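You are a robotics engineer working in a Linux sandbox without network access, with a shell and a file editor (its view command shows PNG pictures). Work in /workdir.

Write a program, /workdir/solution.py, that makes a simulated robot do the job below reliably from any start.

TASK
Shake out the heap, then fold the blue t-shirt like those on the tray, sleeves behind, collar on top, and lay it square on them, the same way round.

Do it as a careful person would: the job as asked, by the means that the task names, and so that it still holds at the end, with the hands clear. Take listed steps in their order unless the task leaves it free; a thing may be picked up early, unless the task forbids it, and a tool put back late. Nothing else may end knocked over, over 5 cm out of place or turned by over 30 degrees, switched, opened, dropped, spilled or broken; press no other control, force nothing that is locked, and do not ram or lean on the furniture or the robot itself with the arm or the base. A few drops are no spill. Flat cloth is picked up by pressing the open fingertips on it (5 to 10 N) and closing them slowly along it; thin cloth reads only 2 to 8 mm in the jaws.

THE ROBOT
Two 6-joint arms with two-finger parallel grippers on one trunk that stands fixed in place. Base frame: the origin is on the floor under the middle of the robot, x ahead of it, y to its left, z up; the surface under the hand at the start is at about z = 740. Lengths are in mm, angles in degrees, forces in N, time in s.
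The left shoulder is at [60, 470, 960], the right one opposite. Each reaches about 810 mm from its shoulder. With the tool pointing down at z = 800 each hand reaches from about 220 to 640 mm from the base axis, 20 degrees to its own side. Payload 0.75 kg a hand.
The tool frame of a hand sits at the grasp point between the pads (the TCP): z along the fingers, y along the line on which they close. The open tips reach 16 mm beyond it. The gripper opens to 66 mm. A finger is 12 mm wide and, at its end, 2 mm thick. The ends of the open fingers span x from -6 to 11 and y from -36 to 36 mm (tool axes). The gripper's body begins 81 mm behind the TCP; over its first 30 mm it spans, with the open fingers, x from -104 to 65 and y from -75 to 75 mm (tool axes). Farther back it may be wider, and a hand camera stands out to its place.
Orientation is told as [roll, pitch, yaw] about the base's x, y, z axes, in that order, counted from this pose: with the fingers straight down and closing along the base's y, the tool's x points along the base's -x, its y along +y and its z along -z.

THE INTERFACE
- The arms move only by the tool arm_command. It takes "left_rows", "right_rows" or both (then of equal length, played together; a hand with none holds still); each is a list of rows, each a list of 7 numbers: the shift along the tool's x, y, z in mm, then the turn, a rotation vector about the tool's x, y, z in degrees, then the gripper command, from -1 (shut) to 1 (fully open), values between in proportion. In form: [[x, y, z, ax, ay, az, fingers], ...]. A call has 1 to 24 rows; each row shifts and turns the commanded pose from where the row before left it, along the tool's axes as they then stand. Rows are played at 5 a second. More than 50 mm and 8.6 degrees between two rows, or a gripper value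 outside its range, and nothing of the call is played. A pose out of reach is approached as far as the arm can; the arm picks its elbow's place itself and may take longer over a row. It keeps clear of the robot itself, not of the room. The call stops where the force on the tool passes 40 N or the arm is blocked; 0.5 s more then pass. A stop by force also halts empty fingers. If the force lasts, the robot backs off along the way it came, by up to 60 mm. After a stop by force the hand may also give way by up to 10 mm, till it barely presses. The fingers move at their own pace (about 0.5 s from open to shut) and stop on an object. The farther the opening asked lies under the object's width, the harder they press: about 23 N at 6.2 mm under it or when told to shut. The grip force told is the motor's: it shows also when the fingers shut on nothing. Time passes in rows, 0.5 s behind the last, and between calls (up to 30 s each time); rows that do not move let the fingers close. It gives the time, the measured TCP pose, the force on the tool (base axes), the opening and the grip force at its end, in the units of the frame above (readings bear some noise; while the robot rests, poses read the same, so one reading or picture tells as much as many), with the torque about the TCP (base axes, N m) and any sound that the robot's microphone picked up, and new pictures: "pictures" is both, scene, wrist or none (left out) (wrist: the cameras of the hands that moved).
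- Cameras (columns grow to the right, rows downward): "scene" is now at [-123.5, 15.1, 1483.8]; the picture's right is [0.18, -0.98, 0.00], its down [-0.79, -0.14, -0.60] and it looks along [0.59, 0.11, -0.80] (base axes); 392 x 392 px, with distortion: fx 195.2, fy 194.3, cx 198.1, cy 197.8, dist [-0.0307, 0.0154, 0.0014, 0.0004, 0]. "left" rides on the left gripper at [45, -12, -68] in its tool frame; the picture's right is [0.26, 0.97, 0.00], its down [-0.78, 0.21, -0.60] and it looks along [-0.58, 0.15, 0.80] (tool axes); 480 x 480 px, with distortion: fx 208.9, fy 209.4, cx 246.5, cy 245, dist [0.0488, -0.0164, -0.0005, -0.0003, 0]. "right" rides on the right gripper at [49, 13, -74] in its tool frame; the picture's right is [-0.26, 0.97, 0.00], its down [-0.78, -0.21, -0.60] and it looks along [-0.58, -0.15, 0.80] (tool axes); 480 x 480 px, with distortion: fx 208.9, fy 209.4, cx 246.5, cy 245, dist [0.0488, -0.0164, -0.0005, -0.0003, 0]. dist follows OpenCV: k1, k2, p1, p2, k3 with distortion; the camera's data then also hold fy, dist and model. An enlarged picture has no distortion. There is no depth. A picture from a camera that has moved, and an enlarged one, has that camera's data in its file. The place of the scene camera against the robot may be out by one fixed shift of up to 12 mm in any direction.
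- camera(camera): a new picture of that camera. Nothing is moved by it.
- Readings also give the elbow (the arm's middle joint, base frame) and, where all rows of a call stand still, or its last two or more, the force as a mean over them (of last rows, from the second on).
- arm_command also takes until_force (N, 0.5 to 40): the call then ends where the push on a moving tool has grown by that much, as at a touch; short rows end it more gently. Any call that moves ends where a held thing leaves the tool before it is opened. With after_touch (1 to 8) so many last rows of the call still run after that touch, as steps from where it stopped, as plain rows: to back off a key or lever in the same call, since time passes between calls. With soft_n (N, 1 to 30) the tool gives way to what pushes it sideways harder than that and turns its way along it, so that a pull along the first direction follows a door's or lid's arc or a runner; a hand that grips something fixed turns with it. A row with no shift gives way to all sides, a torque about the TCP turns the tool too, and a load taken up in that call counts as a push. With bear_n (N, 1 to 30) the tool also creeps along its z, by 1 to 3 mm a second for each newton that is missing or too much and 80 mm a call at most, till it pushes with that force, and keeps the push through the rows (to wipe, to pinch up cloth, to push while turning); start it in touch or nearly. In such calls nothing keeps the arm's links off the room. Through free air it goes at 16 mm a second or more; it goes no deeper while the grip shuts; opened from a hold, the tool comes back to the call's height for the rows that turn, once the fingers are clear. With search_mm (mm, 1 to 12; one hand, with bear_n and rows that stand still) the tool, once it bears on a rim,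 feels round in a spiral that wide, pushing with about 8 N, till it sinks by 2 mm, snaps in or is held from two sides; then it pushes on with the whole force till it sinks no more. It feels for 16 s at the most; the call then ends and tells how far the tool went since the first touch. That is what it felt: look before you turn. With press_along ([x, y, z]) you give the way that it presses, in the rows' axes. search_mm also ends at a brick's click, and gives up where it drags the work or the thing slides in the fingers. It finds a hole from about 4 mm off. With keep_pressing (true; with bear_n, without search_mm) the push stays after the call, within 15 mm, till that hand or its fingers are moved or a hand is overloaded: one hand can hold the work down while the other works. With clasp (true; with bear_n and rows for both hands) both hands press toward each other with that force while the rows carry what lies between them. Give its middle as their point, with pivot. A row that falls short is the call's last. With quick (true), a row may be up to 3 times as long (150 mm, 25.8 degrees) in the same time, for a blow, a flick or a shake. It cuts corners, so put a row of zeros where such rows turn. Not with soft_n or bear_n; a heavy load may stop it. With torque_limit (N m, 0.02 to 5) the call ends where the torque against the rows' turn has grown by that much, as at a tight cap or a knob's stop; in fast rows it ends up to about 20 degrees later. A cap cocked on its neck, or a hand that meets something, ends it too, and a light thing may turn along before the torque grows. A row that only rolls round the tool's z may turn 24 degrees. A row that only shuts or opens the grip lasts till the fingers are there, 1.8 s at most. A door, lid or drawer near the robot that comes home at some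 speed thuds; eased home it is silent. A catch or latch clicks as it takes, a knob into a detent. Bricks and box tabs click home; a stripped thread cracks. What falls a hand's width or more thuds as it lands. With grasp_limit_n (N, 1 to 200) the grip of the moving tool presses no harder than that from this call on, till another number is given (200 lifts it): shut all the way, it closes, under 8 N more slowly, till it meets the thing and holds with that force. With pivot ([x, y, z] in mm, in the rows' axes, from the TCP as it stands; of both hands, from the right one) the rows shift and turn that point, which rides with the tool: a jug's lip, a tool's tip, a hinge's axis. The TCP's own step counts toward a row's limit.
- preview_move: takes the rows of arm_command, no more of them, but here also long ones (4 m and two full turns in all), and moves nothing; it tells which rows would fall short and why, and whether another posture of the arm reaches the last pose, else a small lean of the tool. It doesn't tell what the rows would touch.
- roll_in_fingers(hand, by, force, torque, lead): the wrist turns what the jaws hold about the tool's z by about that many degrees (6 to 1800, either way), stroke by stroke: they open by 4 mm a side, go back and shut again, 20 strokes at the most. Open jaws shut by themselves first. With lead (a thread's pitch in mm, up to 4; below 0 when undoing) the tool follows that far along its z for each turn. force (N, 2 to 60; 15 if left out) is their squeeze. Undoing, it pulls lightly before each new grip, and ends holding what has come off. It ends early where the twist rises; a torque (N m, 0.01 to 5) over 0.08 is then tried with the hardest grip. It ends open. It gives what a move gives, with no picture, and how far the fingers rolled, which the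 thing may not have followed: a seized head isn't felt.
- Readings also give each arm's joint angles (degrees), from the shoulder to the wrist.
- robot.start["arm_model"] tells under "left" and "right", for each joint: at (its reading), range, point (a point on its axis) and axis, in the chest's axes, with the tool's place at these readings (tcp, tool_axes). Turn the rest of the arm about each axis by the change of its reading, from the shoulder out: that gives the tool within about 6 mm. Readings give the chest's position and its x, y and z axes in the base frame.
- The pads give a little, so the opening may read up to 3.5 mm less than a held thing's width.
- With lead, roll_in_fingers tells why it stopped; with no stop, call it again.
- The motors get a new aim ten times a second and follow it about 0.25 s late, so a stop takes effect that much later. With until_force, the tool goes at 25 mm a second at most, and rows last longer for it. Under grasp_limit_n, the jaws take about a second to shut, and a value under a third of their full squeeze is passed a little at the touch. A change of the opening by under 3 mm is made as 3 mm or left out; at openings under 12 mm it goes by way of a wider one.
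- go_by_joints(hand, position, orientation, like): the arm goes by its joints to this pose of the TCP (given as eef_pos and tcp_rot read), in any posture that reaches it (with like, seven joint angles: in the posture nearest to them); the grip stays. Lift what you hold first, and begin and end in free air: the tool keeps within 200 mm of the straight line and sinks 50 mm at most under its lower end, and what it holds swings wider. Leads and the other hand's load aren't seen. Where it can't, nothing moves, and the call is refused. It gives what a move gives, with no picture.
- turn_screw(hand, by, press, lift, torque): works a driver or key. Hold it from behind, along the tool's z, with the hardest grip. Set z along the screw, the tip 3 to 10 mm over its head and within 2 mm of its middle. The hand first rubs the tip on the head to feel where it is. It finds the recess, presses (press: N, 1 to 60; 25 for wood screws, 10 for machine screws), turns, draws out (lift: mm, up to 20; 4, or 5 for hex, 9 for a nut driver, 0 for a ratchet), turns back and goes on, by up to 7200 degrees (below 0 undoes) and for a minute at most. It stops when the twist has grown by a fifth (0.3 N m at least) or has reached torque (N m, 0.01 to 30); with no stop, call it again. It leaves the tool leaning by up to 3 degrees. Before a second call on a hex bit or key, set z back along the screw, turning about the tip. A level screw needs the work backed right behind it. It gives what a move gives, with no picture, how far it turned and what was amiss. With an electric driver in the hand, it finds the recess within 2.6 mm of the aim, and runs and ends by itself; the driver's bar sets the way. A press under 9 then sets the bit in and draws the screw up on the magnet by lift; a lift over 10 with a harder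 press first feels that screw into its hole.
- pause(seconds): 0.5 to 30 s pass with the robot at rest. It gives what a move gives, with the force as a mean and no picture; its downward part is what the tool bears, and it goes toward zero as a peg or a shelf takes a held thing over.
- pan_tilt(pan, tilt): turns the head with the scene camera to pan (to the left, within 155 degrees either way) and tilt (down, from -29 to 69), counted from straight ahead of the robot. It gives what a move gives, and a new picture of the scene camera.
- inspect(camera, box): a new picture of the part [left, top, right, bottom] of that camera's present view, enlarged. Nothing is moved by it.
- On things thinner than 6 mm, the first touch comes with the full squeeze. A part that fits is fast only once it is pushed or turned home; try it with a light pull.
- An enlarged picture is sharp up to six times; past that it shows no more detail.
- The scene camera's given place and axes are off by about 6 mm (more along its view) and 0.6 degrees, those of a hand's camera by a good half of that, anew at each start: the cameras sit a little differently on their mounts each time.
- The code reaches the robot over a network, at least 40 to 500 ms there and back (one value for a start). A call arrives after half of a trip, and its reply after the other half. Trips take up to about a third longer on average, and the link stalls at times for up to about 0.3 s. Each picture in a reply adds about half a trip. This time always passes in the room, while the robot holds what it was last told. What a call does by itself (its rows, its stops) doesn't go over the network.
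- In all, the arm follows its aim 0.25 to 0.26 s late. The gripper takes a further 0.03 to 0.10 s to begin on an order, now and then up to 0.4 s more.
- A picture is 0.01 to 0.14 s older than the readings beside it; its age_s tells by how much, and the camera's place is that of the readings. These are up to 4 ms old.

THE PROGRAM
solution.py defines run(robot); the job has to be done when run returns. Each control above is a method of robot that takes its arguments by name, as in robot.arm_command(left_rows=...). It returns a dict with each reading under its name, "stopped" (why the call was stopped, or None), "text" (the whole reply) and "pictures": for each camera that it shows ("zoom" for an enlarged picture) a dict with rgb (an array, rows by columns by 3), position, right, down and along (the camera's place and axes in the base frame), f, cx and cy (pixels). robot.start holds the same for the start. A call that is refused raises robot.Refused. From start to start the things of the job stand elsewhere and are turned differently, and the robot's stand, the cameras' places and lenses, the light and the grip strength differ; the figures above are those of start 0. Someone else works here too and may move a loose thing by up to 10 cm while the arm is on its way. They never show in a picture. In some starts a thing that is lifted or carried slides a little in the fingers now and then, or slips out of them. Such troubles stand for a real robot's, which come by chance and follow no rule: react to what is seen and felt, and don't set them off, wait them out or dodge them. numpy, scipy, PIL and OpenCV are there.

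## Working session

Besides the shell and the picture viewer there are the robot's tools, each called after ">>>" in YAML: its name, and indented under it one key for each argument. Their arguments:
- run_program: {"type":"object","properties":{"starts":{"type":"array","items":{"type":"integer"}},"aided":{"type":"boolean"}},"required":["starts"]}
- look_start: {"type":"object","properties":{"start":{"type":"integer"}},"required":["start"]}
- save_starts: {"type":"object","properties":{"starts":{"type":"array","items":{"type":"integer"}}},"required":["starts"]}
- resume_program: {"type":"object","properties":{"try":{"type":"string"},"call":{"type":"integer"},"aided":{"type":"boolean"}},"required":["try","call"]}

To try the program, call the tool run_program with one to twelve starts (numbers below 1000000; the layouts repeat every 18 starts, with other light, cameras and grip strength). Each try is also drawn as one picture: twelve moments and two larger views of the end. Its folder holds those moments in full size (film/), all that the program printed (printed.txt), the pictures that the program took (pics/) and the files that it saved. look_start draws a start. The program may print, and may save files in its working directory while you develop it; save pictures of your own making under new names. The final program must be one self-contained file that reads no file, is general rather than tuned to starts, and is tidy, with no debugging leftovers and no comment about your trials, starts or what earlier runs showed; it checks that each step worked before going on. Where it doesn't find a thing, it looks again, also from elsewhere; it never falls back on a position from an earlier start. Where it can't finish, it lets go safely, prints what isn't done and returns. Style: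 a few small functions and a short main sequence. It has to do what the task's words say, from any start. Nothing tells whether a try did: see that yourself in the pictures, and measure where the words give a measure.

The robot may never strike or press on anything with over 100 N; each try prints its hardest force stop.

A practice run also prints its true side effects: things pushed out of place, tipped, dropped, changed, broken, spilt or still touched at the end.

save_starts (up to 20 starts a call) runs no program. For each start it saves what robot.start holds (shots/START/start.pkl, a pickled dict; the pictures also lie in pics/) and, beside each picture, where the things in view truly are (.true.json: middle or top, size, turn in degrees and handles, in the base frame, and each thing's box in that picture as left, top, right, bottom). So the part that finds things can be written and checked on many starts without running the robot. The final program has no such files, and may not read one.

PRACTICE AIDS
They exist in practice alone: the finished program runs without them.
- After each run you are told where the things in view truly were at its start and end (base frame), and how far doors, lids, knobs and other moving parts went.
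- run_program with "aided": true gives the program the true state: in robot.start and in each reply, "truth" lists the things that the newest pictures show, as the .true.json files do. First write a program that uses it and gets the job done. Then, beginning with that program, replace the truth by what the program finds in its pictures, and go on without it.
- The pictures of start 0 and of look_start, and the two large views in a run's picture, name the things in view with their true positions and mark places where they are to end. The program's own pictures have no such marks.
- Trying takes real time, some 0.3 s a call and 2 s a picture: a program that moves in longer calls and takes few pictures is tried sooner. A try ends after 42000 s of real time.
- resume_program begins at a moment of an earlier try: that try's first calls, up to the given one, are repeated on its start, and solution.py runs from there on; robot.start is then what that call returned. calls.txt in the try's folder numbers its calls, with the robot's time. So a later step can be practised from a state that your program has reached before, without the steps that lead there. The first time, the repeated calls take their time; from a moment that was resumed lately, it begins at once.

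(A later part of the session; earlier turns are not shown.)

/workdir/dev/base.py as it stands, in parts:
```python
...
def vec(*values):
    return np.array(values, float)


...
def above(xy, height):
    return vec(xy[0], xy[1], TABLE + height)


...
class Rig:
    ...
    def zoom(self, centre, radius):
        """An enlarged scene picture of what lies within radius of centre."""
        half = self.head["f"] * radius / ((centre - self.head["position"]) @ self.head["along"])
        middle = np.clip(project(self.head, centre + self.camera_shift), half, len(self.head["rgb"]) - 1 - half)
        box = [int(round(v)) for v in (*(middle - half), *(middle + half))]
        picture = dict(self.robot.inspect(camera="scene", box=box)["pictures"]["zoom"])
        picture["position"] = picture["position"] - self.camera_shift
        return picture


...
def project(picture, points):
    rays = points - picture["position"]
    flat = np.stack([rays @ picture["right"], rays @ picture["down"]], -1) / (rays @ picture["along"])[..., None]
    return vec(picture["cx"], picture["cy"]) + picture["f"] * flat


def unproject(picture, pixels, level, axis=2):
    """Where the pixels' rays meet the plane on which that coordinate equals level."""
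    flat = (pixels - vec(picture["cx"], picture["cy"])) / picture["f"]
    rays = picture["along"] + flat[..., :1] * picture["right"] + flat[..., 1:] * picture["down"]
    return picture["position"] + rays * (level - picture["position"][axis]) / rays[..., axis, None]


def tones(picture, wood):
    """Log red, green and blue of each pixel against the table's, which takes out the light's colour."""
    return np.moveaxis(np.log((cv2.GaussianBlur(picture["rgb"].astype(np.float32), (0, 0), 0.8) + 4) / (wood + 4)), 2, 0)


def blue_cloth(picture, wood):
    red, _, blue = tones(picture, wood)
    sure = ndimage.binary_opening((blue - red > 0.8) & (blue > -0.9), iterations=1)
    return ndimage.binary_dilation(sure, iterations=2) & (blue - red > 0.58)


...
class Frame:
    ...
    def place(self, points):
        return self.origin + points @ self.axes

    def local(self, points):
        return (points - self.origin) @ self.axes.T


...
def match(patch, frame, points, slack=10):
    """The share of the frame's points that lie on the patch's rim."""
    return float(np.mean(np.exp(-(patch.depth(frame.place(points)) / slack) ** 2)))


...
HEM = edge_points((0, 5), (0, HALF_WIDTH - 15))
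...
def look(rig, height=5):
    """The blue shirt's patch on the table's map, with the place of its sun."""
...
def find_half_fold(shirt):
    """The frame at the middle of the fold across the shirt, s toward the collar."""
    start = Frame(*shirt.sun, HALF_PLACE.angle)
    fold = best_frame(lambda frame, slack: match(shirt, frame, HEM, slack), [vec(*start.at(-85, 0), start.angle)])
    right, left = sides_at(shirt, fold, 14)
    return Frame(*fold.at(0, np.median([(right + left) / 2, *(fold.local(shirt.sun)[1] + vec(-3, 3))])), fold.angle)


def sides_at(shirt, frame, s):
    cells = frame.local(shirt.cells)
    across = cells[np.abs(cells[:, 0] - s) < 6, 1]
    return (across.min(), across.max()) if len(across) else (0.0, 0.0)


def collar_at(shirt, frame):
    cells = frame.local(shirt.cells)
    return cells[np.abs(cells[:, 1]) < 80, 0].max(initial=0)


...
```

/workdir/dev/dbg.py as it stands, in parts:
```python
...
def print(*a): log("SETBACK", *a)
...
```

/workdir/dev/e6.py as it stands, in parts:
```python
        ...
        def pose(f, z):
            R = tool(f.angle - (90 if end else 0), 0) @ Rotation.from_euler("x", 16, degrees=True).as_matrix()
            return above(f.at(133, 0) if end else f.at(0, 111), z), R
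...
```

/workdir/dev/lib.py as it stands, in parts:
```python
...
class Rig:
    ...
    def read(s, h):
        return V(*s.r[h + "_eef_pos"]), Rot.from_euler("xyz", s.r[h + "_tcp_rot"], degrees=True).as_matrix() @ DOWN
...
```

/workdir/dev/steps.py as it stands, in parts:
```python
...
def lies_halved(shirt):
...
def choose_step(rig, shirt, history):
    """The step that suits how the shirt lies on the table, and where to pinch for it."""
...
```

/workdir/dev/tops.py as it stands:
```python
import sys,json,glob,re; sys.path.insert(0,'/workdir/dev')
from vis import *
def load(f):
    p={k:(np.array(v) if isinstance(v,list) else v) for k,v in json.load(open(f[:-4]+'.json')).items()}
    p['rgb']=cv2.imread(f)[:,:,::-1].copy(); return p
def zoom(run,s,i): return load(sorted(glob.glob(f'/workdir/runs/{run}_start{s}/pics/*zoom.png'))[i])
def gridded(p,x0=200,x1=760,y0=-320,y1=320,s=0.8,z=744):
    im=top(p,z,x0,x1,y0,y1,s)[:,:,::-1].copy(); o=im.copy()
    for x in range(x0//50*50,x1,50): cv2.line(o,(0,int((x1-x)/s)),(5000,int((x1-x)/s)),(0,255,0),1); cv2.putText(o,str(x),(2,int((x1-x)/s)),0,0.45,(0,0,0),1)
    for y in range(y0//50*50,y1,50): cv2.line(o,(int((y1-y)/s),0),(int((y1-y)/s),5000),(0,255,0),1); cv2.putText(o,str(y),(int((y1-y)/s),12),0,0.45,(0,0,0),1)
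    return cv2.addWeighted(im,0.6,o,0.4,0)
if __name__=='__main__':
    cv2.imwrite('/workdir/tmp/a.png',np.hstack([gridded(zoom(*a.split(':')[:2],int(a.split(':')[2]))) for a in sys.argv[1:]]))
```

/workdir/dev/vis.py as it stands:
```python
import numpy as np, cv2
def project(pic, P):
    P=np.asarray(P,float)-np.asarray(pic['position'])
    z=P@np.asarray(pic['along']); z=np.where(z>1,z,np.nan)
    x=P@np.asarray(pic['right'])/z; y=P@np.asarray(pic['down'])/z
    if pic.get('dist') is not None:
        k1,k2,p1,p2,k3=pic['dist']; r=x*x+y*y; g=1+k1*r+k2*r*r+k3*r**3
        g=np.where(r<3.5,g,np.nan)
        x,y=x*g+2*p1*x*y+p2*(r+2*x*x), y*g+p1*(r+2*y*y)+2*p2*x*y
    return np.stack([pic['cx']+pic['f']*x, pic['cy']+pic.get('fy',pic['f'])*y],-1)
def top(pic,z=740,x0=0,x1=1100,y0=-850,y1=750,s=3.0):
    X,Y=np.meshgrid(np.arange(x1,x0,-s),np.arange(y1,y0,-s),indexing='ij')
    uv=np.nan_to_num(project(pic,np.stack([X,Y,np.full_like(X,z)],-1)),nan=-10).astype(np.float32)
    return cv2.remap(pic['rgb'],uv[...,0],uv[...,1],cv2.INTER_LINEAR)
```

>>> run_program:
  starts: [66,67,68,69,70,71,72,73,74,75,76,77]

```text
start 66: the program ran to its end; ended at 255 s after 152 calls; force stops 0; side effects: none; picture: runs/037_start66/film.png
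truly, at the start (base frame, mm): blue t-shirt middle [325.0, -31.0, 774.0], its own corners (two of the hem, then the upper outer ends) [[245.0, -35.0, 741.0], [317.0, -27.0, 741.0], [369.0, -132.0, 741.0], [274.0, 47.0, 741.0]], the middle of its top edge [412.0, -58.0, 748.0], 20% lying open
truly, at the end (base frame, mm): blue t-shirt middle [441.0, -507.0, 797.0], its own corners (two of the hem, then the upper outer ends) [[523.0, -467.0, 788.0], [530.0, -542.0, 789.0], [473.0, -472.0, 797.0], [459.0, -517.0, 792.0]], the middle of its top edge [556.0, -497.0, 788.0], 31% lying open; folded white t-shirt middle [454.0, -507.0, 776.0], turned -86.0 degrees; folded yellow t-shirt middle [464.0, -503.0, 755.0], turned -88.0 degrees; linen tray middle [459.0, -502.0, 746.0], turned -87.0 degrees

start 67: the program ran to its end; ended at 269 s after 285 calls; force stops 0; side effects: none; picture: runs/037_start67/film.png
truly, at the start (base frame, mm): blue t-shirt middle [383.0, 5.0, 774.0], its own corners (two of the hem, then the upper outer ends) [[305.0, -15.0, 741.0], [374.0, 7.0, 741.0], [447.0, -84.0, 741.0], [316.0, 71.0, 741.0]], the middle of its top edge [473.0, -3.0, 748.0], 20% lying open; folded white t-shirt middle [401.0, -447.0, 776.0], turned -107.0 degrees; folded yellow t-shirt middle [410.0, -444.0, 755.0], turned -109.0 degrees; linen tray middle [407.0, -444.0, 746.0], turned -108.0 degrees
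truly, at the end (base frame, mm): blue t-shirt middle [383.0, 5.0, 774.0], its own corners (two of the hem, then the upper outer ends) [[305.0, -15.0, 741.0], [374.0, 7.0, 741.0], [447.0, -84.0, 741.0], [316.0, 71.0, 741.0]], the middle of its top edge [473.0, -3.0, 748.0], 20% lying open; folded white t-shirt middle [401.0, -447.0, 776.0], turned -107.0 degrees; folded yellow t-shirt middle [410.0, -444.0, 755.0], turned -109.0 degrees; linen tray middle [407.0, -444.0, 746.0], turned -108.0 degrees
Trying again: the shirts on the tray are not in view
Trying again: the shirts on the tray are not in view
Trying again: the shirts on the tray are not in view
Trying again: the shirts on the tray are not in view
Trying again: the shirts on the tray are not in view
Trying again: the shirts on the tray are not in view
Trying again: the shirts on the tray are not in view
Trying again: the shirts on the tray are not in view
Trying again: the shirts on the tray are not in view
Trying again: the shirts on the tray are not in view
Trying again: the shirts on the tray are not in view
Trying again: the shirts on the tray are not in view
Trying again: the shirts on the tray are not in view
Trying again: the shirts on the tray are not in view
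Trying again: the shirts on the tray are not in view
Trying again: the shirts on the tray are not in view
Trying again: the shirts on the tray are not in view
Trying again: the shirts on the tray are not in view
Trying again: the shirts on the tray are not in view
Trying again: the shirts on the tray are not in view
Trying again: the shirts on the tray are not in view
Trying again: the shirts on the tray are not in view
Trying again: the shirts on the tray are not in view
Trying again: the shirts on the tray are not in view
Trying again: the shirts on the tray are not in view
Trying again: the shirts on the tray are not in view
Trying again: the shirts on the tray are not in view
Trying again: the shirts on the tray are not in view
Trying again: the shirts on the tray are not in view
Trying again: the shirts on the tray are not in view
Trying again: the shirts on the tray are not in view
Trying again: the shirts on the tray are not in view
Trying again: the shirts on the tray are not in view
Trying again: the shirts on the tray are not in view
Trying again: the shirts on the tray are not in view
Trying again: the shirts on the tray are not in view
Trying again: the shirts on the tray are not in view
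Trying again: the shirts on the tray are not in view
Trying again: the shirts on the tray are not in view
Trying again: the shirts on the tray are not in view
Not done: the blue t-shirt does not lie folded on the pile.

start 68: the program ran to its end; ended at 300 s after 143 calls; force stops 0; side effects: none; picture: runs/037_start68/film.png
truly, at the start (base frame, mm): blue t-shirt middle [406.0, 88.0, 774.0], its own corners (two of the hem, then the upper outer ends) [[326.0, 77.0, 741.0], [397.0, 91.0, 741.0], [458.0, -8.0, 741.0], [348.0, 162.0, 741.0]], the middle of its top edge [494.0, 69.0, 748.0], 20% lying open
truly, at the end (base frame, mm): blue t-shirt middle [342.0, -400.0, 797.0], its own corners (two of the hem, then the upper outer ends) [[405.0, -389.0, 788.0], [452.0, -414.0, 796.0], [345.0, -347.0, 798.0], [365.0, -417.0, 792.0]], the middle of its top edge [457.0, -378.0, 789.0], 29% lying open; folded white t-shirt middle [357.0, -395.0, 776.0], turned -72.0 degrees; folded yellow t-shirt middle [366.0, -384.0, 755.0], turned -74.0 degrees; linen tray middle [360.0, -390.0, 746.0], turned -73.0 degrees

start 69: the program ran to its end; ended at 246 s after 137 calls; force stops 0; side effects: none; picture: runs/037_start69/film.png
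truly, at the start (base frame, mm): blue t-shirt middle [492.0, 83.0, 774.0], its own corners (two of the hem, then the upper outer ends) [[413.0, 68.0, 741.0], [484.0, 85.0, 741.0], [549.0, -11.0, 741.0], [431.0, 153.0, 741.0]], the middle of its top edge [582.0, 67.0, 748.0], 20% lying open; folded white t-shirt middle [433.0, -458.0, 776.0], turned -87.0 degrees; folded yellow t-shirt middle [445.0, -447.0, 755.0], turned -90.0 degrees
truly, at the end (base frame, mm): blue t-shirt middle [428.0, -461.0, 797.0], its own corners (two of the hem, then the upper outer ends) [[515.0, -450.0, 788.0], [523.0, -498.0, 794.0], [450.0, -420.0, 796.0], [441.0, -485.0, 792.0]], the middle of its top edge [536.0, -448.0, 792.0], 29% lying open; folded white t-shirt middle [440.0, -462.0, 776.0], turned -86.0 degrees; folded yellow t-shirt middle [452.0, -451.0, 755.0], turned -89.0 degrees; linen tray middle [445.0, -457.0, 746.0], turned -87.0 degrees

start 70: the program ran to its end; ended at 231 s after 134 calls; force stops 0; side effects: none; picture: runs/037_start70/film.png
truly, at the start (base frame, mm): blue t-shirt middle [446.0, 97.0, 774.0], its own corners (two of the hem, then the upper outer ends) [[367.0, 106.0, 741.0], [439.0, 102.0, 741.0], [473.0, -10.0, 741.0], [409.0, 183.0, 741.0]], the middle of its top edge [527.0, 56.0, 748.0], 20% lying open; folded white t-shirt middle [433.0, -373.0, 776.0], turned -65.0 degrees; folded yellow t-shirt middle [440.0, -369.0, 755.0], turned -67.0 degrees; linen tray middle [436.0, -366.0, 746.0], turned -66.0 degrees
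truly, at the end (base frame, mm): blue t-shirt middle [422.0, -379.0, 797.0], its own corners (two of the hem, then the upper outer ends) [[504.0, -324.0, 788.0], [488.0, -386.0, 792.0], [414.0, -345.0, 799.0], [459.0, -385.0, 787.0]], the middle of its top edge [530.0, -337.0, 788.0], 30% lying open; folded white t-shirt middle [433.0, -374.0, 776.0], turned -68.0 degrees; folded yellow t-shirt middle [441.0, -368.0, 755.0], turned -70.0 degrees; linen tray middle [436.0, -368.0, 746.0], turned -69.0 degrees

start 71: the program ran to its end; ended at 329 s after 170 calls; force stops 0; side effects: none; picture: runs/037_start71/film.png
truly, at the start (base frame, mm): blue t-shirt middle [518.0, 25.0, 774.0], its own corners (two of the hem, then the upper outer ends) [[439.0, 12.0, 741.0], [510.0, 28.0, 741.0], [573.0, -70.0, 741.0], [459.0, 97.0, 741.0]], the middle of its top edge [607.0, 8.0, 748.0], 20% lying open
truly, at the end (base frame, mm): blue t-shirt middle [532.0, -416.0, 796.0], its own corners (two of the hem, then the upper outer ends) [[616.0, -407.0, 788.0], [625.0, -451.0, 788.0], [585.0, -386.0, 796.0], [530.0, -447.0, 788.0]], the middle of its top edge [643.0, -427.0, 788.0], 30% lying open; folded white t-shirt middle [542.0, -419.0, 776.0], turned -98.0 degrees; folded yellow t-shirt middle [552.0, -418.0, 755.0], turned -101.0 degrees; linen tray middle [548.0, -415.0, 746.0], turned -100.0 degrees

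start 72: the program ran to its end; ended at 302 s after 143 calls; force stops 0; side effects: none; picture: runs/037_start72/film.png
truly, at the start (base frame, mm): blue t-shirt middle [459.0, 52.0, 774.0], its own corners (two of the hem, then the upper outer ends) [[384.0, 78.0, 741.0], [453.0, 58.0, 741.0], [461.0, -58.0, 741.0], [442.0, 143.0, 741.0]], the middle of its top edge [529.0, -6.0, 748.0], 20% lying open
truly, at the end (base frame, mm): blue t-shirt middle [318.0, -461.0, 797.0], its own corners (two of the hem, then the upper outer ends) [[405.0, -462.0, 788.0], [376.0, -517.0, 791.0], [343.0, -438.0, 801.0], [318.0, -480.0, 788.0]], the middle of its top edge [436.0, -484.0, 788.0], 30% lying open; folded white t-shirt middle [335.0, -461.0, 776.0], turned -103.0 degrees; folded yellow t-shirt middle [344.0, -466.0, 755.0], turned -105.0 degrees; linen tray middle [340.0, -458.0, 746.0], turned -104.0 degrees

start 73: the program ran to its end; ended at 1419 s after 622 calls; force stops 1, the hardest at 40 N; side effects: none; picture: runs/037_start73/film.png
truly, at the start (base frame, mm): blue t-shirt middle [443.0, -81.0, 774.0], its own corners (two of the hem, then the upper outer ends) [[365.0, -66.0, 741.0], [436.0, -76.0, 741.0], [462.0, -190.0, 741.0], [412.0, 7.0, 741.0]], the middle of its top edge [521.0, -128.0, 748.0], 20% lying open
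truly, at the end (base frame, mm): blue t-shirt middle [373.0, 49.0, 749.0], its own corners (two of the hem, then the upper outer ends) [[311.0, -212.0, 745.0], [563.0, -65.0, 743.0], [374.0, 65.0, 741.0], [477.0, 76.0, 752.0]], the middle of its top edge [302.0, 229.0, 762.0], 52% lying open; folded white t-shirt middle [445.0, -539.0, 776.0], turned -74.0 degrees; folded yellow t-shirt middle [454.0, -531.0, 755.0], turned -77.0 degrees; linen tray middle [449.0, -533.0, 746.0], turned -75.0 degrees
Trying again: a pinch caught too little cloth
Trying again: a move was cut short (stopped in row 4 (right hand): the force on the tool passed its limit at 40 N (the readings are from after the stop); the commanded pose is now the measured one)
Not done: the blue t-shirt does not lie folded on the pile.

start 74: the program ran to its end; ended at 280 s after 143 calls; force stops 0; side effects: none; picture: runs/037_start74/film.png
truly, at the start (base frame, mm): blue t-shirt middle [443.0, -104.0, 774.0], its own corners (two of the hem, then the upper outer ends) [[363.0, -98.0, 741.0], [435.0, -100.0, 741.0], [472.0, -210.0, 741.0], [402.0, -20.0, 741.0]], the middle of its top edge [525.0, -143.0, 748.0], 20% lying open; folded white t-shirt middle [350.0, -544.0, 776.0], turned -81.0 degrees; folded yellow t-shirt middle [361.0, -532.0, 755.0], turned -84.0 degrees
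truly, at the end (base frame, mm): blue t-shirt middle [326.0, -547.0, 797.0], its own corners (two of the hem, then the upper outer ends) [[396.0, -534.0, 788.0], [386.0, -585.0, 801.0], [334.0, -506.0, 796.0], [341.0, -563.0, 795.0]], the middle of its top edge [445.0, -531.0, 790.0], 30% lying open; folded white t-shirt middle [346.0, -545.0, 776.0], turned -81.0 degrees; folded yellow t-shirt middle [358.0, -534.0, 755.0], turned -84.0 degrees; linen tray middle [350.0, -540.0, 746.0], turned -83.0 degrees

start 75: the program ran to its end; ended at 292 s after 143 calls; force stops 0; side effects: none; picture: runs/037_start75/film.png
truly, at the start (base frame, mm): blue t-shirt middle [464.0, 125.0, 774.0], its own corners (two of the hem, then the upper outer ends) [[386.0, 106.0, 741.0], [455.0, 127.0, 741.0], [526.0, 34.0, 741.0], [398.0, 192.0, 741.0]], the middle of its top edge [554.0, 115.0, 748.0], 20% lying open
truly, at the end (base frame, mm): blue t-shirt middle [425.0, -445.0, 798.0], its own corners (two of the hem, then the upper outer ends) [[500.0, -414.0, 788.0], [511.0, -451.0, 794.0], [427.0, -410.0, 808.0], [467.0, -458.0, 788.0]], the middle of its top edge [529.0, -397.0, 788.0], 29% lying open; folded white t-shirt middle [437.0, -439.0, 776.0], turned -66.0 degrees; folded yellow t-shirt middle [445.0, -432.0, 755.0], turned -68.0 degrees; linen tray middle [440.0, -432.0, 746.0], turned -67.0 degrees

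start 76: the program ran to its end; ended at 278 s after 151 calls; force stops 0; side effects: none; picture: runs/037_start76/film.png
truly, at the start (base frame, mm): blue t-shirt middle [392.0, 70.0, 774.0], its own corners (two of the hem, then the upper outer ends) [[314.0, 86.0, 741.0], [385.0, 75.0, 741.0], [409.0, -39.0, 741.0], [363.0, 159.0, 741.0]], the middle of its top edge [469.0, 21.0, 748.0], 20% lying open
truly, at the end (base frame, mm): blue t-shirt middle [425.0, -383.0, 796.0], its own corners (two of the hem, then the upper outer ends) [[500.0, -363.0, 788.0], [504.0, -413.0, 790.0], [441.0, -347.0, 796.0], [443.0, -407.0, 788.0]], the middle of its top edge [546.0, -379.0, 788.0], 31% lying open; folded white t-shirt middle [439.0, -389.0, 776.0], turned -84.0 degrees; folded yellow t-shirt middle [449.0, -386.0, 755.0], turned -87.0 degrees; linen tray middle [444.0, -384.0, 746.0], turned -85.0 degrees

start 77: the program ran to its end; ended at 263 s after 137 calls; force stops 0; side effects: none; picture: runs/037_start77/film.png
truly, at the start (base frame, mm): blue t-shirt middle [372.0, 30.0, 774.0], its own corners (two of the hem, then the upper outer ends) [[293.0, 18.0, 741.0], [364.0, 33.0, 741.0], [427.0, -65.0, 741.0], [313.0, 103.0, 741.0]], the middle of its top edge [461.0, 13.0, 748.0], 20% lying open
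truly, at the end (base frame, mm): blue t-shirt middle [384.0, -466.0, 796.0], its own corners (two of the hem, then the upper outer ends) [[457.0, -430.0, 788.0], [482.0, -462.0, 788.0], [405.0, -428.0, 796.0], [393.0, -482.0, 791.0]], the middle of its top edge [497.0, -433.0, 788.0], 30% lying open; folded white t-shirt middle [395.0, -460.0, 776.0], turned -76.0 degrees; folded yellow t-shirt middle [405.0, -447.0, 755.0], turned -79.0 degrees; linen tray middle [398.0, -454.0, 746.0], turned -78.0 degrees
```

```bash
cd /workdir; rm -f tmp/a.png; python3 dev/fin3.py 037
```

```text
66 lays 2 fold -112 (L-109 R-108) tips 111 | right -98 left 96 | size 224x195 | sun 6 | 
runs/037_start67 no pile
68 lays 3 fold -114 (L-108 R-110) tips 113 | right -97 left 96 | size 228x193 | sun -1 | 
69 lays 2 fold -113 (L-110 R-111) tips 120 | right -97 left 100 | size 233x198 | sun 5 | 
70 lays 2 fold -112 (L-99 R-109) tips 116 | right -96 left 103 | size 228x200 | sun 4 | 
71 lays 2 fold -112 (L-106 R-108) tips 113 | right -97 left 97 | size 226x195 | sun -1 | 
72 lays 3 fold -114 (L-110 R-107) tips 112 | right -101 left 95 | size 226x197 | sun 3 | 
runs/037_start73 no pile
74 lays 3 fold -121 (L-112 R-110) tips 113 | right -100 left 102 | size 235x202 | sun 6 | 
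75 lays 3 fold -115 (L-105 R-115) tips 115 | right -95 left 93 | size 230x188 | sun 11 | 
76 lays 2 fold -112 (L-109 R-108) tips 112 | right -92 left 101 | size 225x193 | sun 3 | 
77 lays 2 fold -111 (L-110 R-106) tips 118 | right -100 left 96 | size 229x196 | sun 4 | 
```

View /workdir/tmp/a.png

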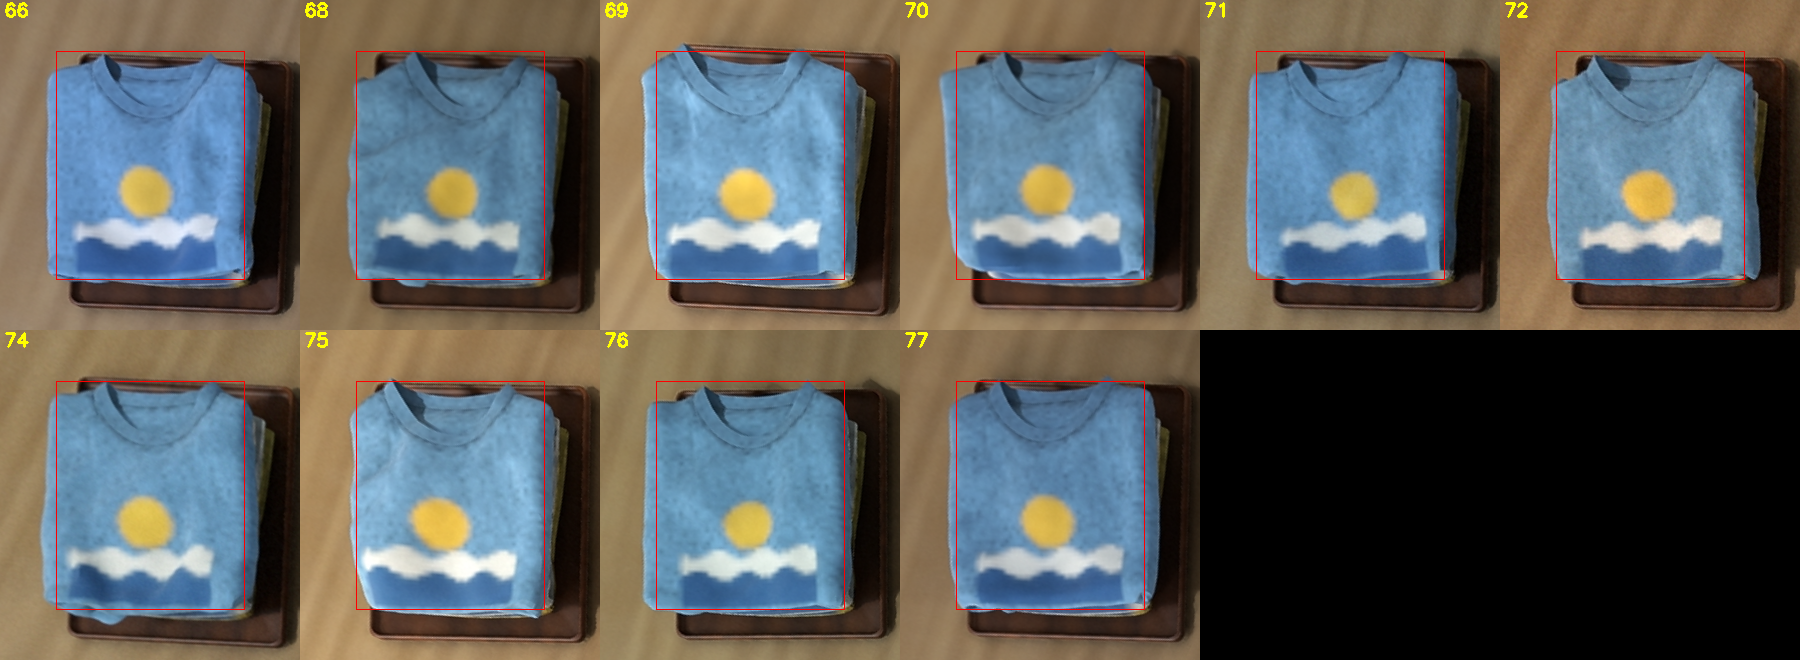

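```bash
cd /workdir; rm -f tmp/a.png; cat > dev/tv.py <<'E'
import re,glob,sys; sys.path.insert(0,'dev')
from base import *
from tops import load
d='runs/037_start67'; key=lambda f:(len(f),f)
head=load(sorted(glob.glob(d+'/pics/*scene.png'),key=key)[1])
spots=np.array([above(xy,0) for xy in itertools.product(range(300,700,20),range(-250,350,20))]); c,r=np.clip(np.round(project(head,spots)),0,391).astype(int).T; col=head['rgb'][r,c]; wood=np.median(col[col[:,0]>=0.9*col[:,2]],0); print(wood)
fs=sorted(glob.glob(d+'/pics/*zoom.png'),key=key); p=load(fs[3]); print(fs[:6])
r,g,b=tones(p,wood); c=project(p,vec(390,-445,787)).astype(int); sl=np.s_[c[1]-100:c[1]+100,c[0]-100:c[0]+100]
i=np.unravel_index(np.argmin((b-r)[sl][70:130,70:130]),(60,60)); print('sun',p['rgb'][sl][70:130,70:130][i],r[sl][70:130,70:130][i],(b-r)[sl][70:130,70:130][i],'max b-r',(b-r)[sl].max())
ims=[p['rgb'][:,:,::-1][sl],np.dstack([blue_cloth(p,wood),(b-r<-0.35),(b-r<-0.35)&(r>-0.2)])[sl].astype(np.uint8)*255]
cv2.imwrite('tmp/a.png',cv2.resize(np.hstack(ims),None,fx=2,fy=2))
E
python3 dev/tv.py
```

```text
[222. 193. 148.]
['runs/037_start67/pics/003_zoom.png', 'runs/037_start67/pics/004_zoom.png', 'runs/037_start67/pics/006_zoom.png', 'runs/037_start67/pics/007_zoom.png', 'runs/037_start67/pics/010_zoom.png', 'runs/037_start67/pics/011_zoom.png']
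sun [255 235 113] 0.1347818312033624 -0.3978380349873469 max b-r 1.1161392971485395
```

View /workdir/tmp/a.png

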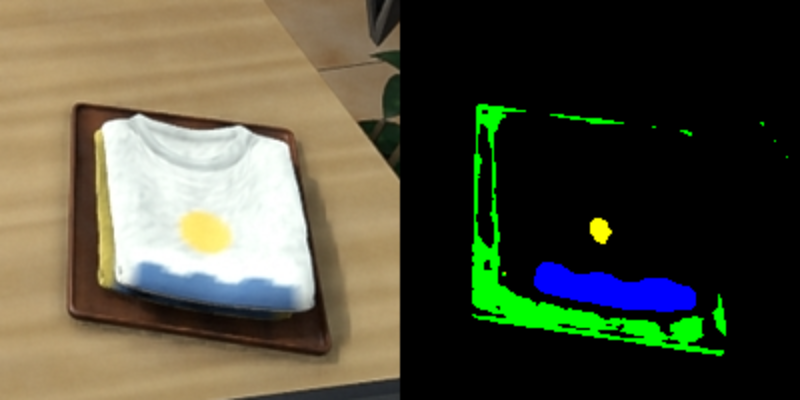

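>>> save_starts:
  starts: [200,201,202,203,204,205,206,207,208,209,210,211,212,213,214,215,216,217,218,219]

```text
shots/200: start.pkl, pics/000_scene.true.json, pics/000_right.true.json, pics/000_left.true.json
shots/201: start.pkl, pics/000_scene.true.json, pics/000_right.true.json, pics/000_left.true.json
shots/202: start.pkl, pics/000_scene.true.json, pics/000_right.true.json, pics/000_left.true.json
shots/203: start.pkl, pics/000_scene.true.json, pics/000_right.true.json, pics/000_left.true.json
shots/204: start.pkl, pics/000_scene.true.json, pics/000_right.true.json, pics/000_left.true.json
shots/205: start.pkl, pics/000_scene.true.json, pics/000_right.true.json, pics/000_left.true.json
shots/206: start.pkl, pics/000_scene.true.json, pics/000_right.true.json, pics/000_left.true.json
shots/207: start.pkl, pics/000_scene.true.json, pics/000_right.true.json, pics/000_left.true.json
shots/208: start.pkl, pics/000_scene.true.json, pics/000_right.true.json, pics/000_left.true.json
shots/209: start.pkl, pics/000_scene.true.json, pics/000_right.true.json, pics/000_left.true.json
shots/210: start.pkl, pics/000_scene.true.json, pics/000_right.true.json, pics/000_left.true.json
shots/211: start.pkl, pics/000_scene.true.json, pics/000_right.true.json, pics/000_left.true.json
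shots/212: start.pkl, pics/000_scene.true.json, pics/000_right.true.json, pics/000_left.true.json
shots/213: start.pkl, pics/000_scene.true.json, pics/000_right.true.json, pics/000_left.true.json
shots/214: start.pkl, pics/000_scene.true.json, pics/000_right.true.json, pics/000_left.true.json
shots/215: start.pkl, pics/000_scene.true.json, pics/000_right.true.json, pics/000_left.true.json
shots/216: start.pkl, pics/000_scene.true.json, pics/000_right.true.json, pics/000_left.true.json
shots/217: start.pkl, pics/000_scene.true.json, pics/000_right.true.json, pics/000_left.true.json
shots/218: start.pkl, pics/000_scene.true.json, pics/000_right.true.json, pics/000_left.true.json
shots/219: start.pkl, pics/000_scene.true.json, pics/000_right.true.json, pics/000_left.true.json
```

```bash
cd /workdir && rm -f tmp/a.png; cat > dev/seq.py <<'E'
"""seq.py RUNDIR slice [file]: top views of every look(), with the replayed decision"""
import sys,glob; sys.path.insert(0,'/workdir/dev')
exec(open(sys.argv[3]).read() if len(sys.argv)>3 else open('/workdir/dev/base.py').read()+open('/workdir/dev/steps.py').read())
from tops import load
class R: pass
def looks(d):
    key=lambda f:(len(f),f); head=load(sorted(glob.glob(d+'/pics/*scene.png'),key=key)[-1])
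    spots=np.array([above(xy,0) for xy in itertools.product(range(300,700,20),range(-250,350,20))]); c,r=np.clip(np.round(project(head,spots)),0,391).astype(int).T; col=head['rgb'][r,c]
    rig=R(); rig.head=head; rig.last_held=np.zeros((2,2)); rig.wood=np.median(col[col[:,0]>=0.9*col[:,2]],0)
    for f in sorted(glob.glob(d+'/pics/*zoom.png'),key=key):
        p=load(f)
        if p['position'][2]<1300: continue
        n=len(p['rgb']); mid=unproject(p,vec(n/2,n/2),745.); rad=n/2*((mid-p['position'])@head['along'])/p['f']
        if rad>300 and np.linalg.norm(mid[:2]-(480,40))<70:
            rig.zoom=lambda *a:p; yield f,p,rig
def tile(p,marks,text,k=3.2):
    X,Y=np.meshgrid(np.arange(820,180,-k),np.arange(420,-380,-k),indexing='ij'); px=project(p,np.dstack([X,Y,X*0+745])).astype(np.float32)
    im=cv2.remap(p['rgb'][:,:,::-1].copy(),px[...,0],px[...,1],cv2.INTER_LINEAR)
    for q,c in marks: cv2.circle(im,(int((420-q[1])/k),int((820-q[0])/k)),4,c,-1)
    cv2.putText(im,text,(3,14),0,0.5,(0,255,255),1); return im
def sheet(ims,n=7):
    n=min(n,len(ims))
    while len(ims)%n: ims.append(ims[0]*0)
    cv2.imwrite('tmp/a.png',np.vstack([np.hstack(ims[i:i+n]) for i in range(0,len(ims),n)]))
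if __name__=='__main__':
    ims=[]; hist=[]
    for i,(f,p,rig) in enumerate(looks('runs/'+sys.argv[1])):
        sh=look(rig); marks=[]; name='?'
        try:
            step,sp=choose_step(rig,sh,hist); hist.append(step); name=step.__name__.split('_')[-1]
            if step is not lay_by_corners or i==0: marks=[(sp['left'][0],(0,0,255)),(sp['right'][0],(0,255,0))]
        except Setback: pass
        ims.append(tile(p,marks,f'{i} #{f.split("/")[-1][:3]} {name}'))
    sheet(eval('ims[%s]'%sys.argv[2]))
E
python3 dev/seq.py 037_start73 0:42
```

```text
(no output)
```

View /workdir/tmp/a.png

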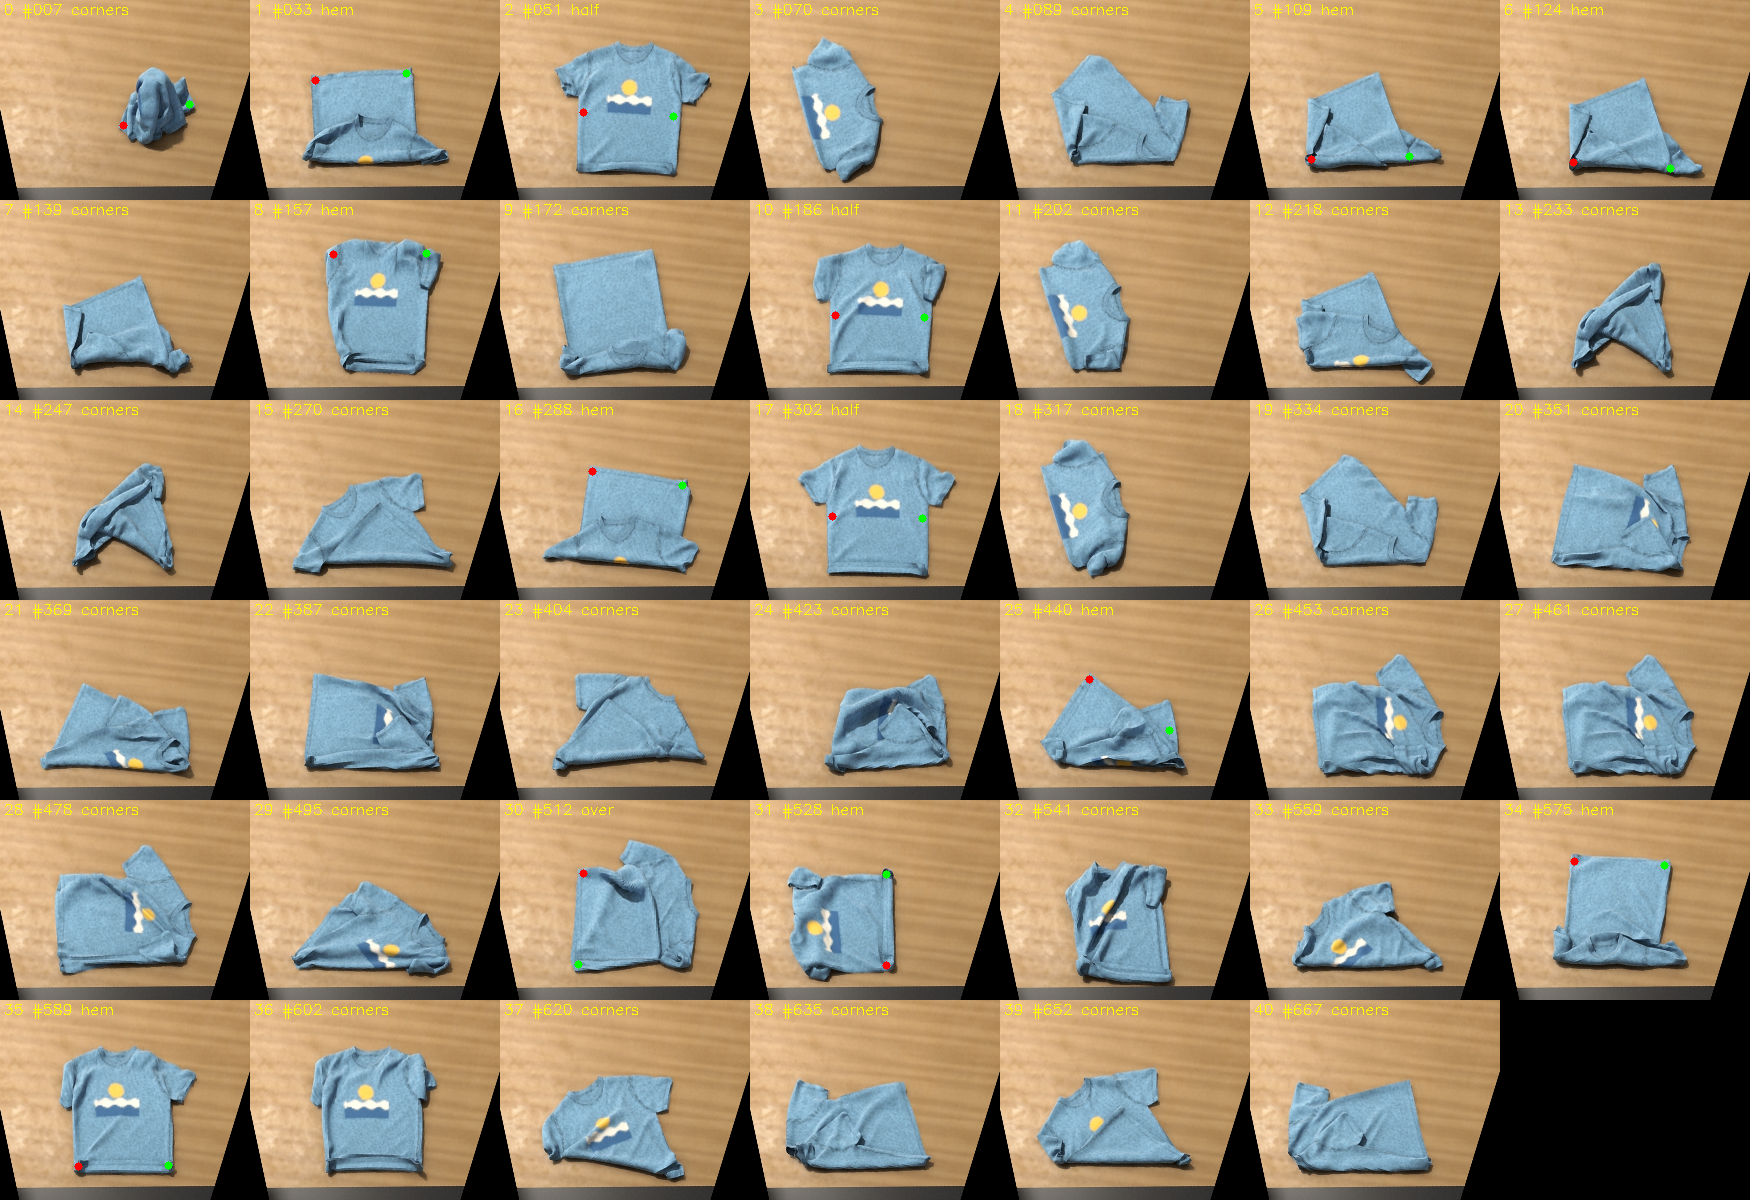

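```bash
cd /workdir && rm -f tmp/a.png; cat > dev/hv.py <<'E'
import sys; A=sys.argv[1:]; sys.argv=sys.argv[:1]; sys.path.insert(0,'/workdir/dev')
from seq import *
ims=[]
for a in A:
  d,idx=a.split(':')
  for d in sorted(glob.glob('runs/'+d)):
    for i,(f,p,rig) in enumerate(looks(d)):
        if str(i) not in idx.split(','): continue
        sh=look(rig)
        if sh.sun is None: continue
        fold=find_half_fold(sh); t=fold.local(sh.cells)[:,1]
        print(d[5:],i,lies_halved(sh),fold.pose.round(),'match %.2f top %d sleeves %d %d'%(match(sh,fold,HEM),collar_at(sh,fold),t.min(),t.max()),np.round(sides_at(sh,fold,14)),fold.local(sh.sun).round(),sh.area)
        S,T=np.meshgrid(np.arange(270,-40,-1.6),np.arange(280,-280,-1.6),indexing='ij'); px=project(p,np.dstack([fold.place(np.dstack([S,T])),S*0+745])).astype(np.float32)
        im=cv2.remap(p['rgb'][:,:,::-1].copy(),px[...,0],px[...,1],cv2.INTER_LINEAR); cv2.putText(im,d[-2:]+f':{i}',(3,14),0,0.5,(0,255,255),1); ims.append(im)
sheet(ims,5)
E
python3 dev/hv.py 037_start73:3,11,18 "037_start6[689]:3" "037_start7[0124567]:3" 035_start55:3 035_start62:3
```

```text
037_start66 3 True [443. 235. -71.] match 0.96 top 230 sleeves -193 226 [-166.  166.] [84.  0.] 76148.0
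037_start68 3 True [431. 227. -71.] match 0.95 top 224 sleeves -197 211 [-166.  166.] [81. -3.] 74080.0
037_start69 3 True [449. 225. -71.] match 0.95 top 230 sleeves -224 235 [-168.  169.] [80. -3.] 80632.0
037_start70 3 True [428. 223. -71.] match 0.96 top 231 sleeves -211 214 [-166.  162.] [85.  3.] 78416.0
037_start71 3 True [442. 228. -72.] match 0.90 top 228 sleeves -203 206 [-162.  162.] [83.  3.] 75500.0
037_start72 3 True [434. 229. -69.] match 0.92 top 233 sleeves -210 213 [-164.  164.] [87. -0.] 78084.0
037_start74 3 True [450. 235. -74.] match 0.84 top 227 sleeves -213 232 [-156.  172.] [83. -3.] 78500.0
037_start75 3 True [429. 230. -70.] match 0.94 top 233 sleeves -217 217 [-166.  166.] [84.  1.] 79272.0
037_start76 3 True [422. 233. -70.] match 0.95 top 228 sleeves -204 216 [-162.  162.] [85. -3.] 75996.0
037_start77 3 True [429. 242. -72.] match 0.97 top 233 sleeves -194 230 [-167.  167.] [82.  3.] 80300.0
035_start55 3 True [433. 227. -73.] match 0.96 top 229 sleeves -243 241 [-166.  166.] [84.  2.] 81688.0
035_start62 3 True [437. 220. -68.] match 0.93 top 229 sleeves -218 220 [-166.  166.] [80. -2.] 78620.0
```

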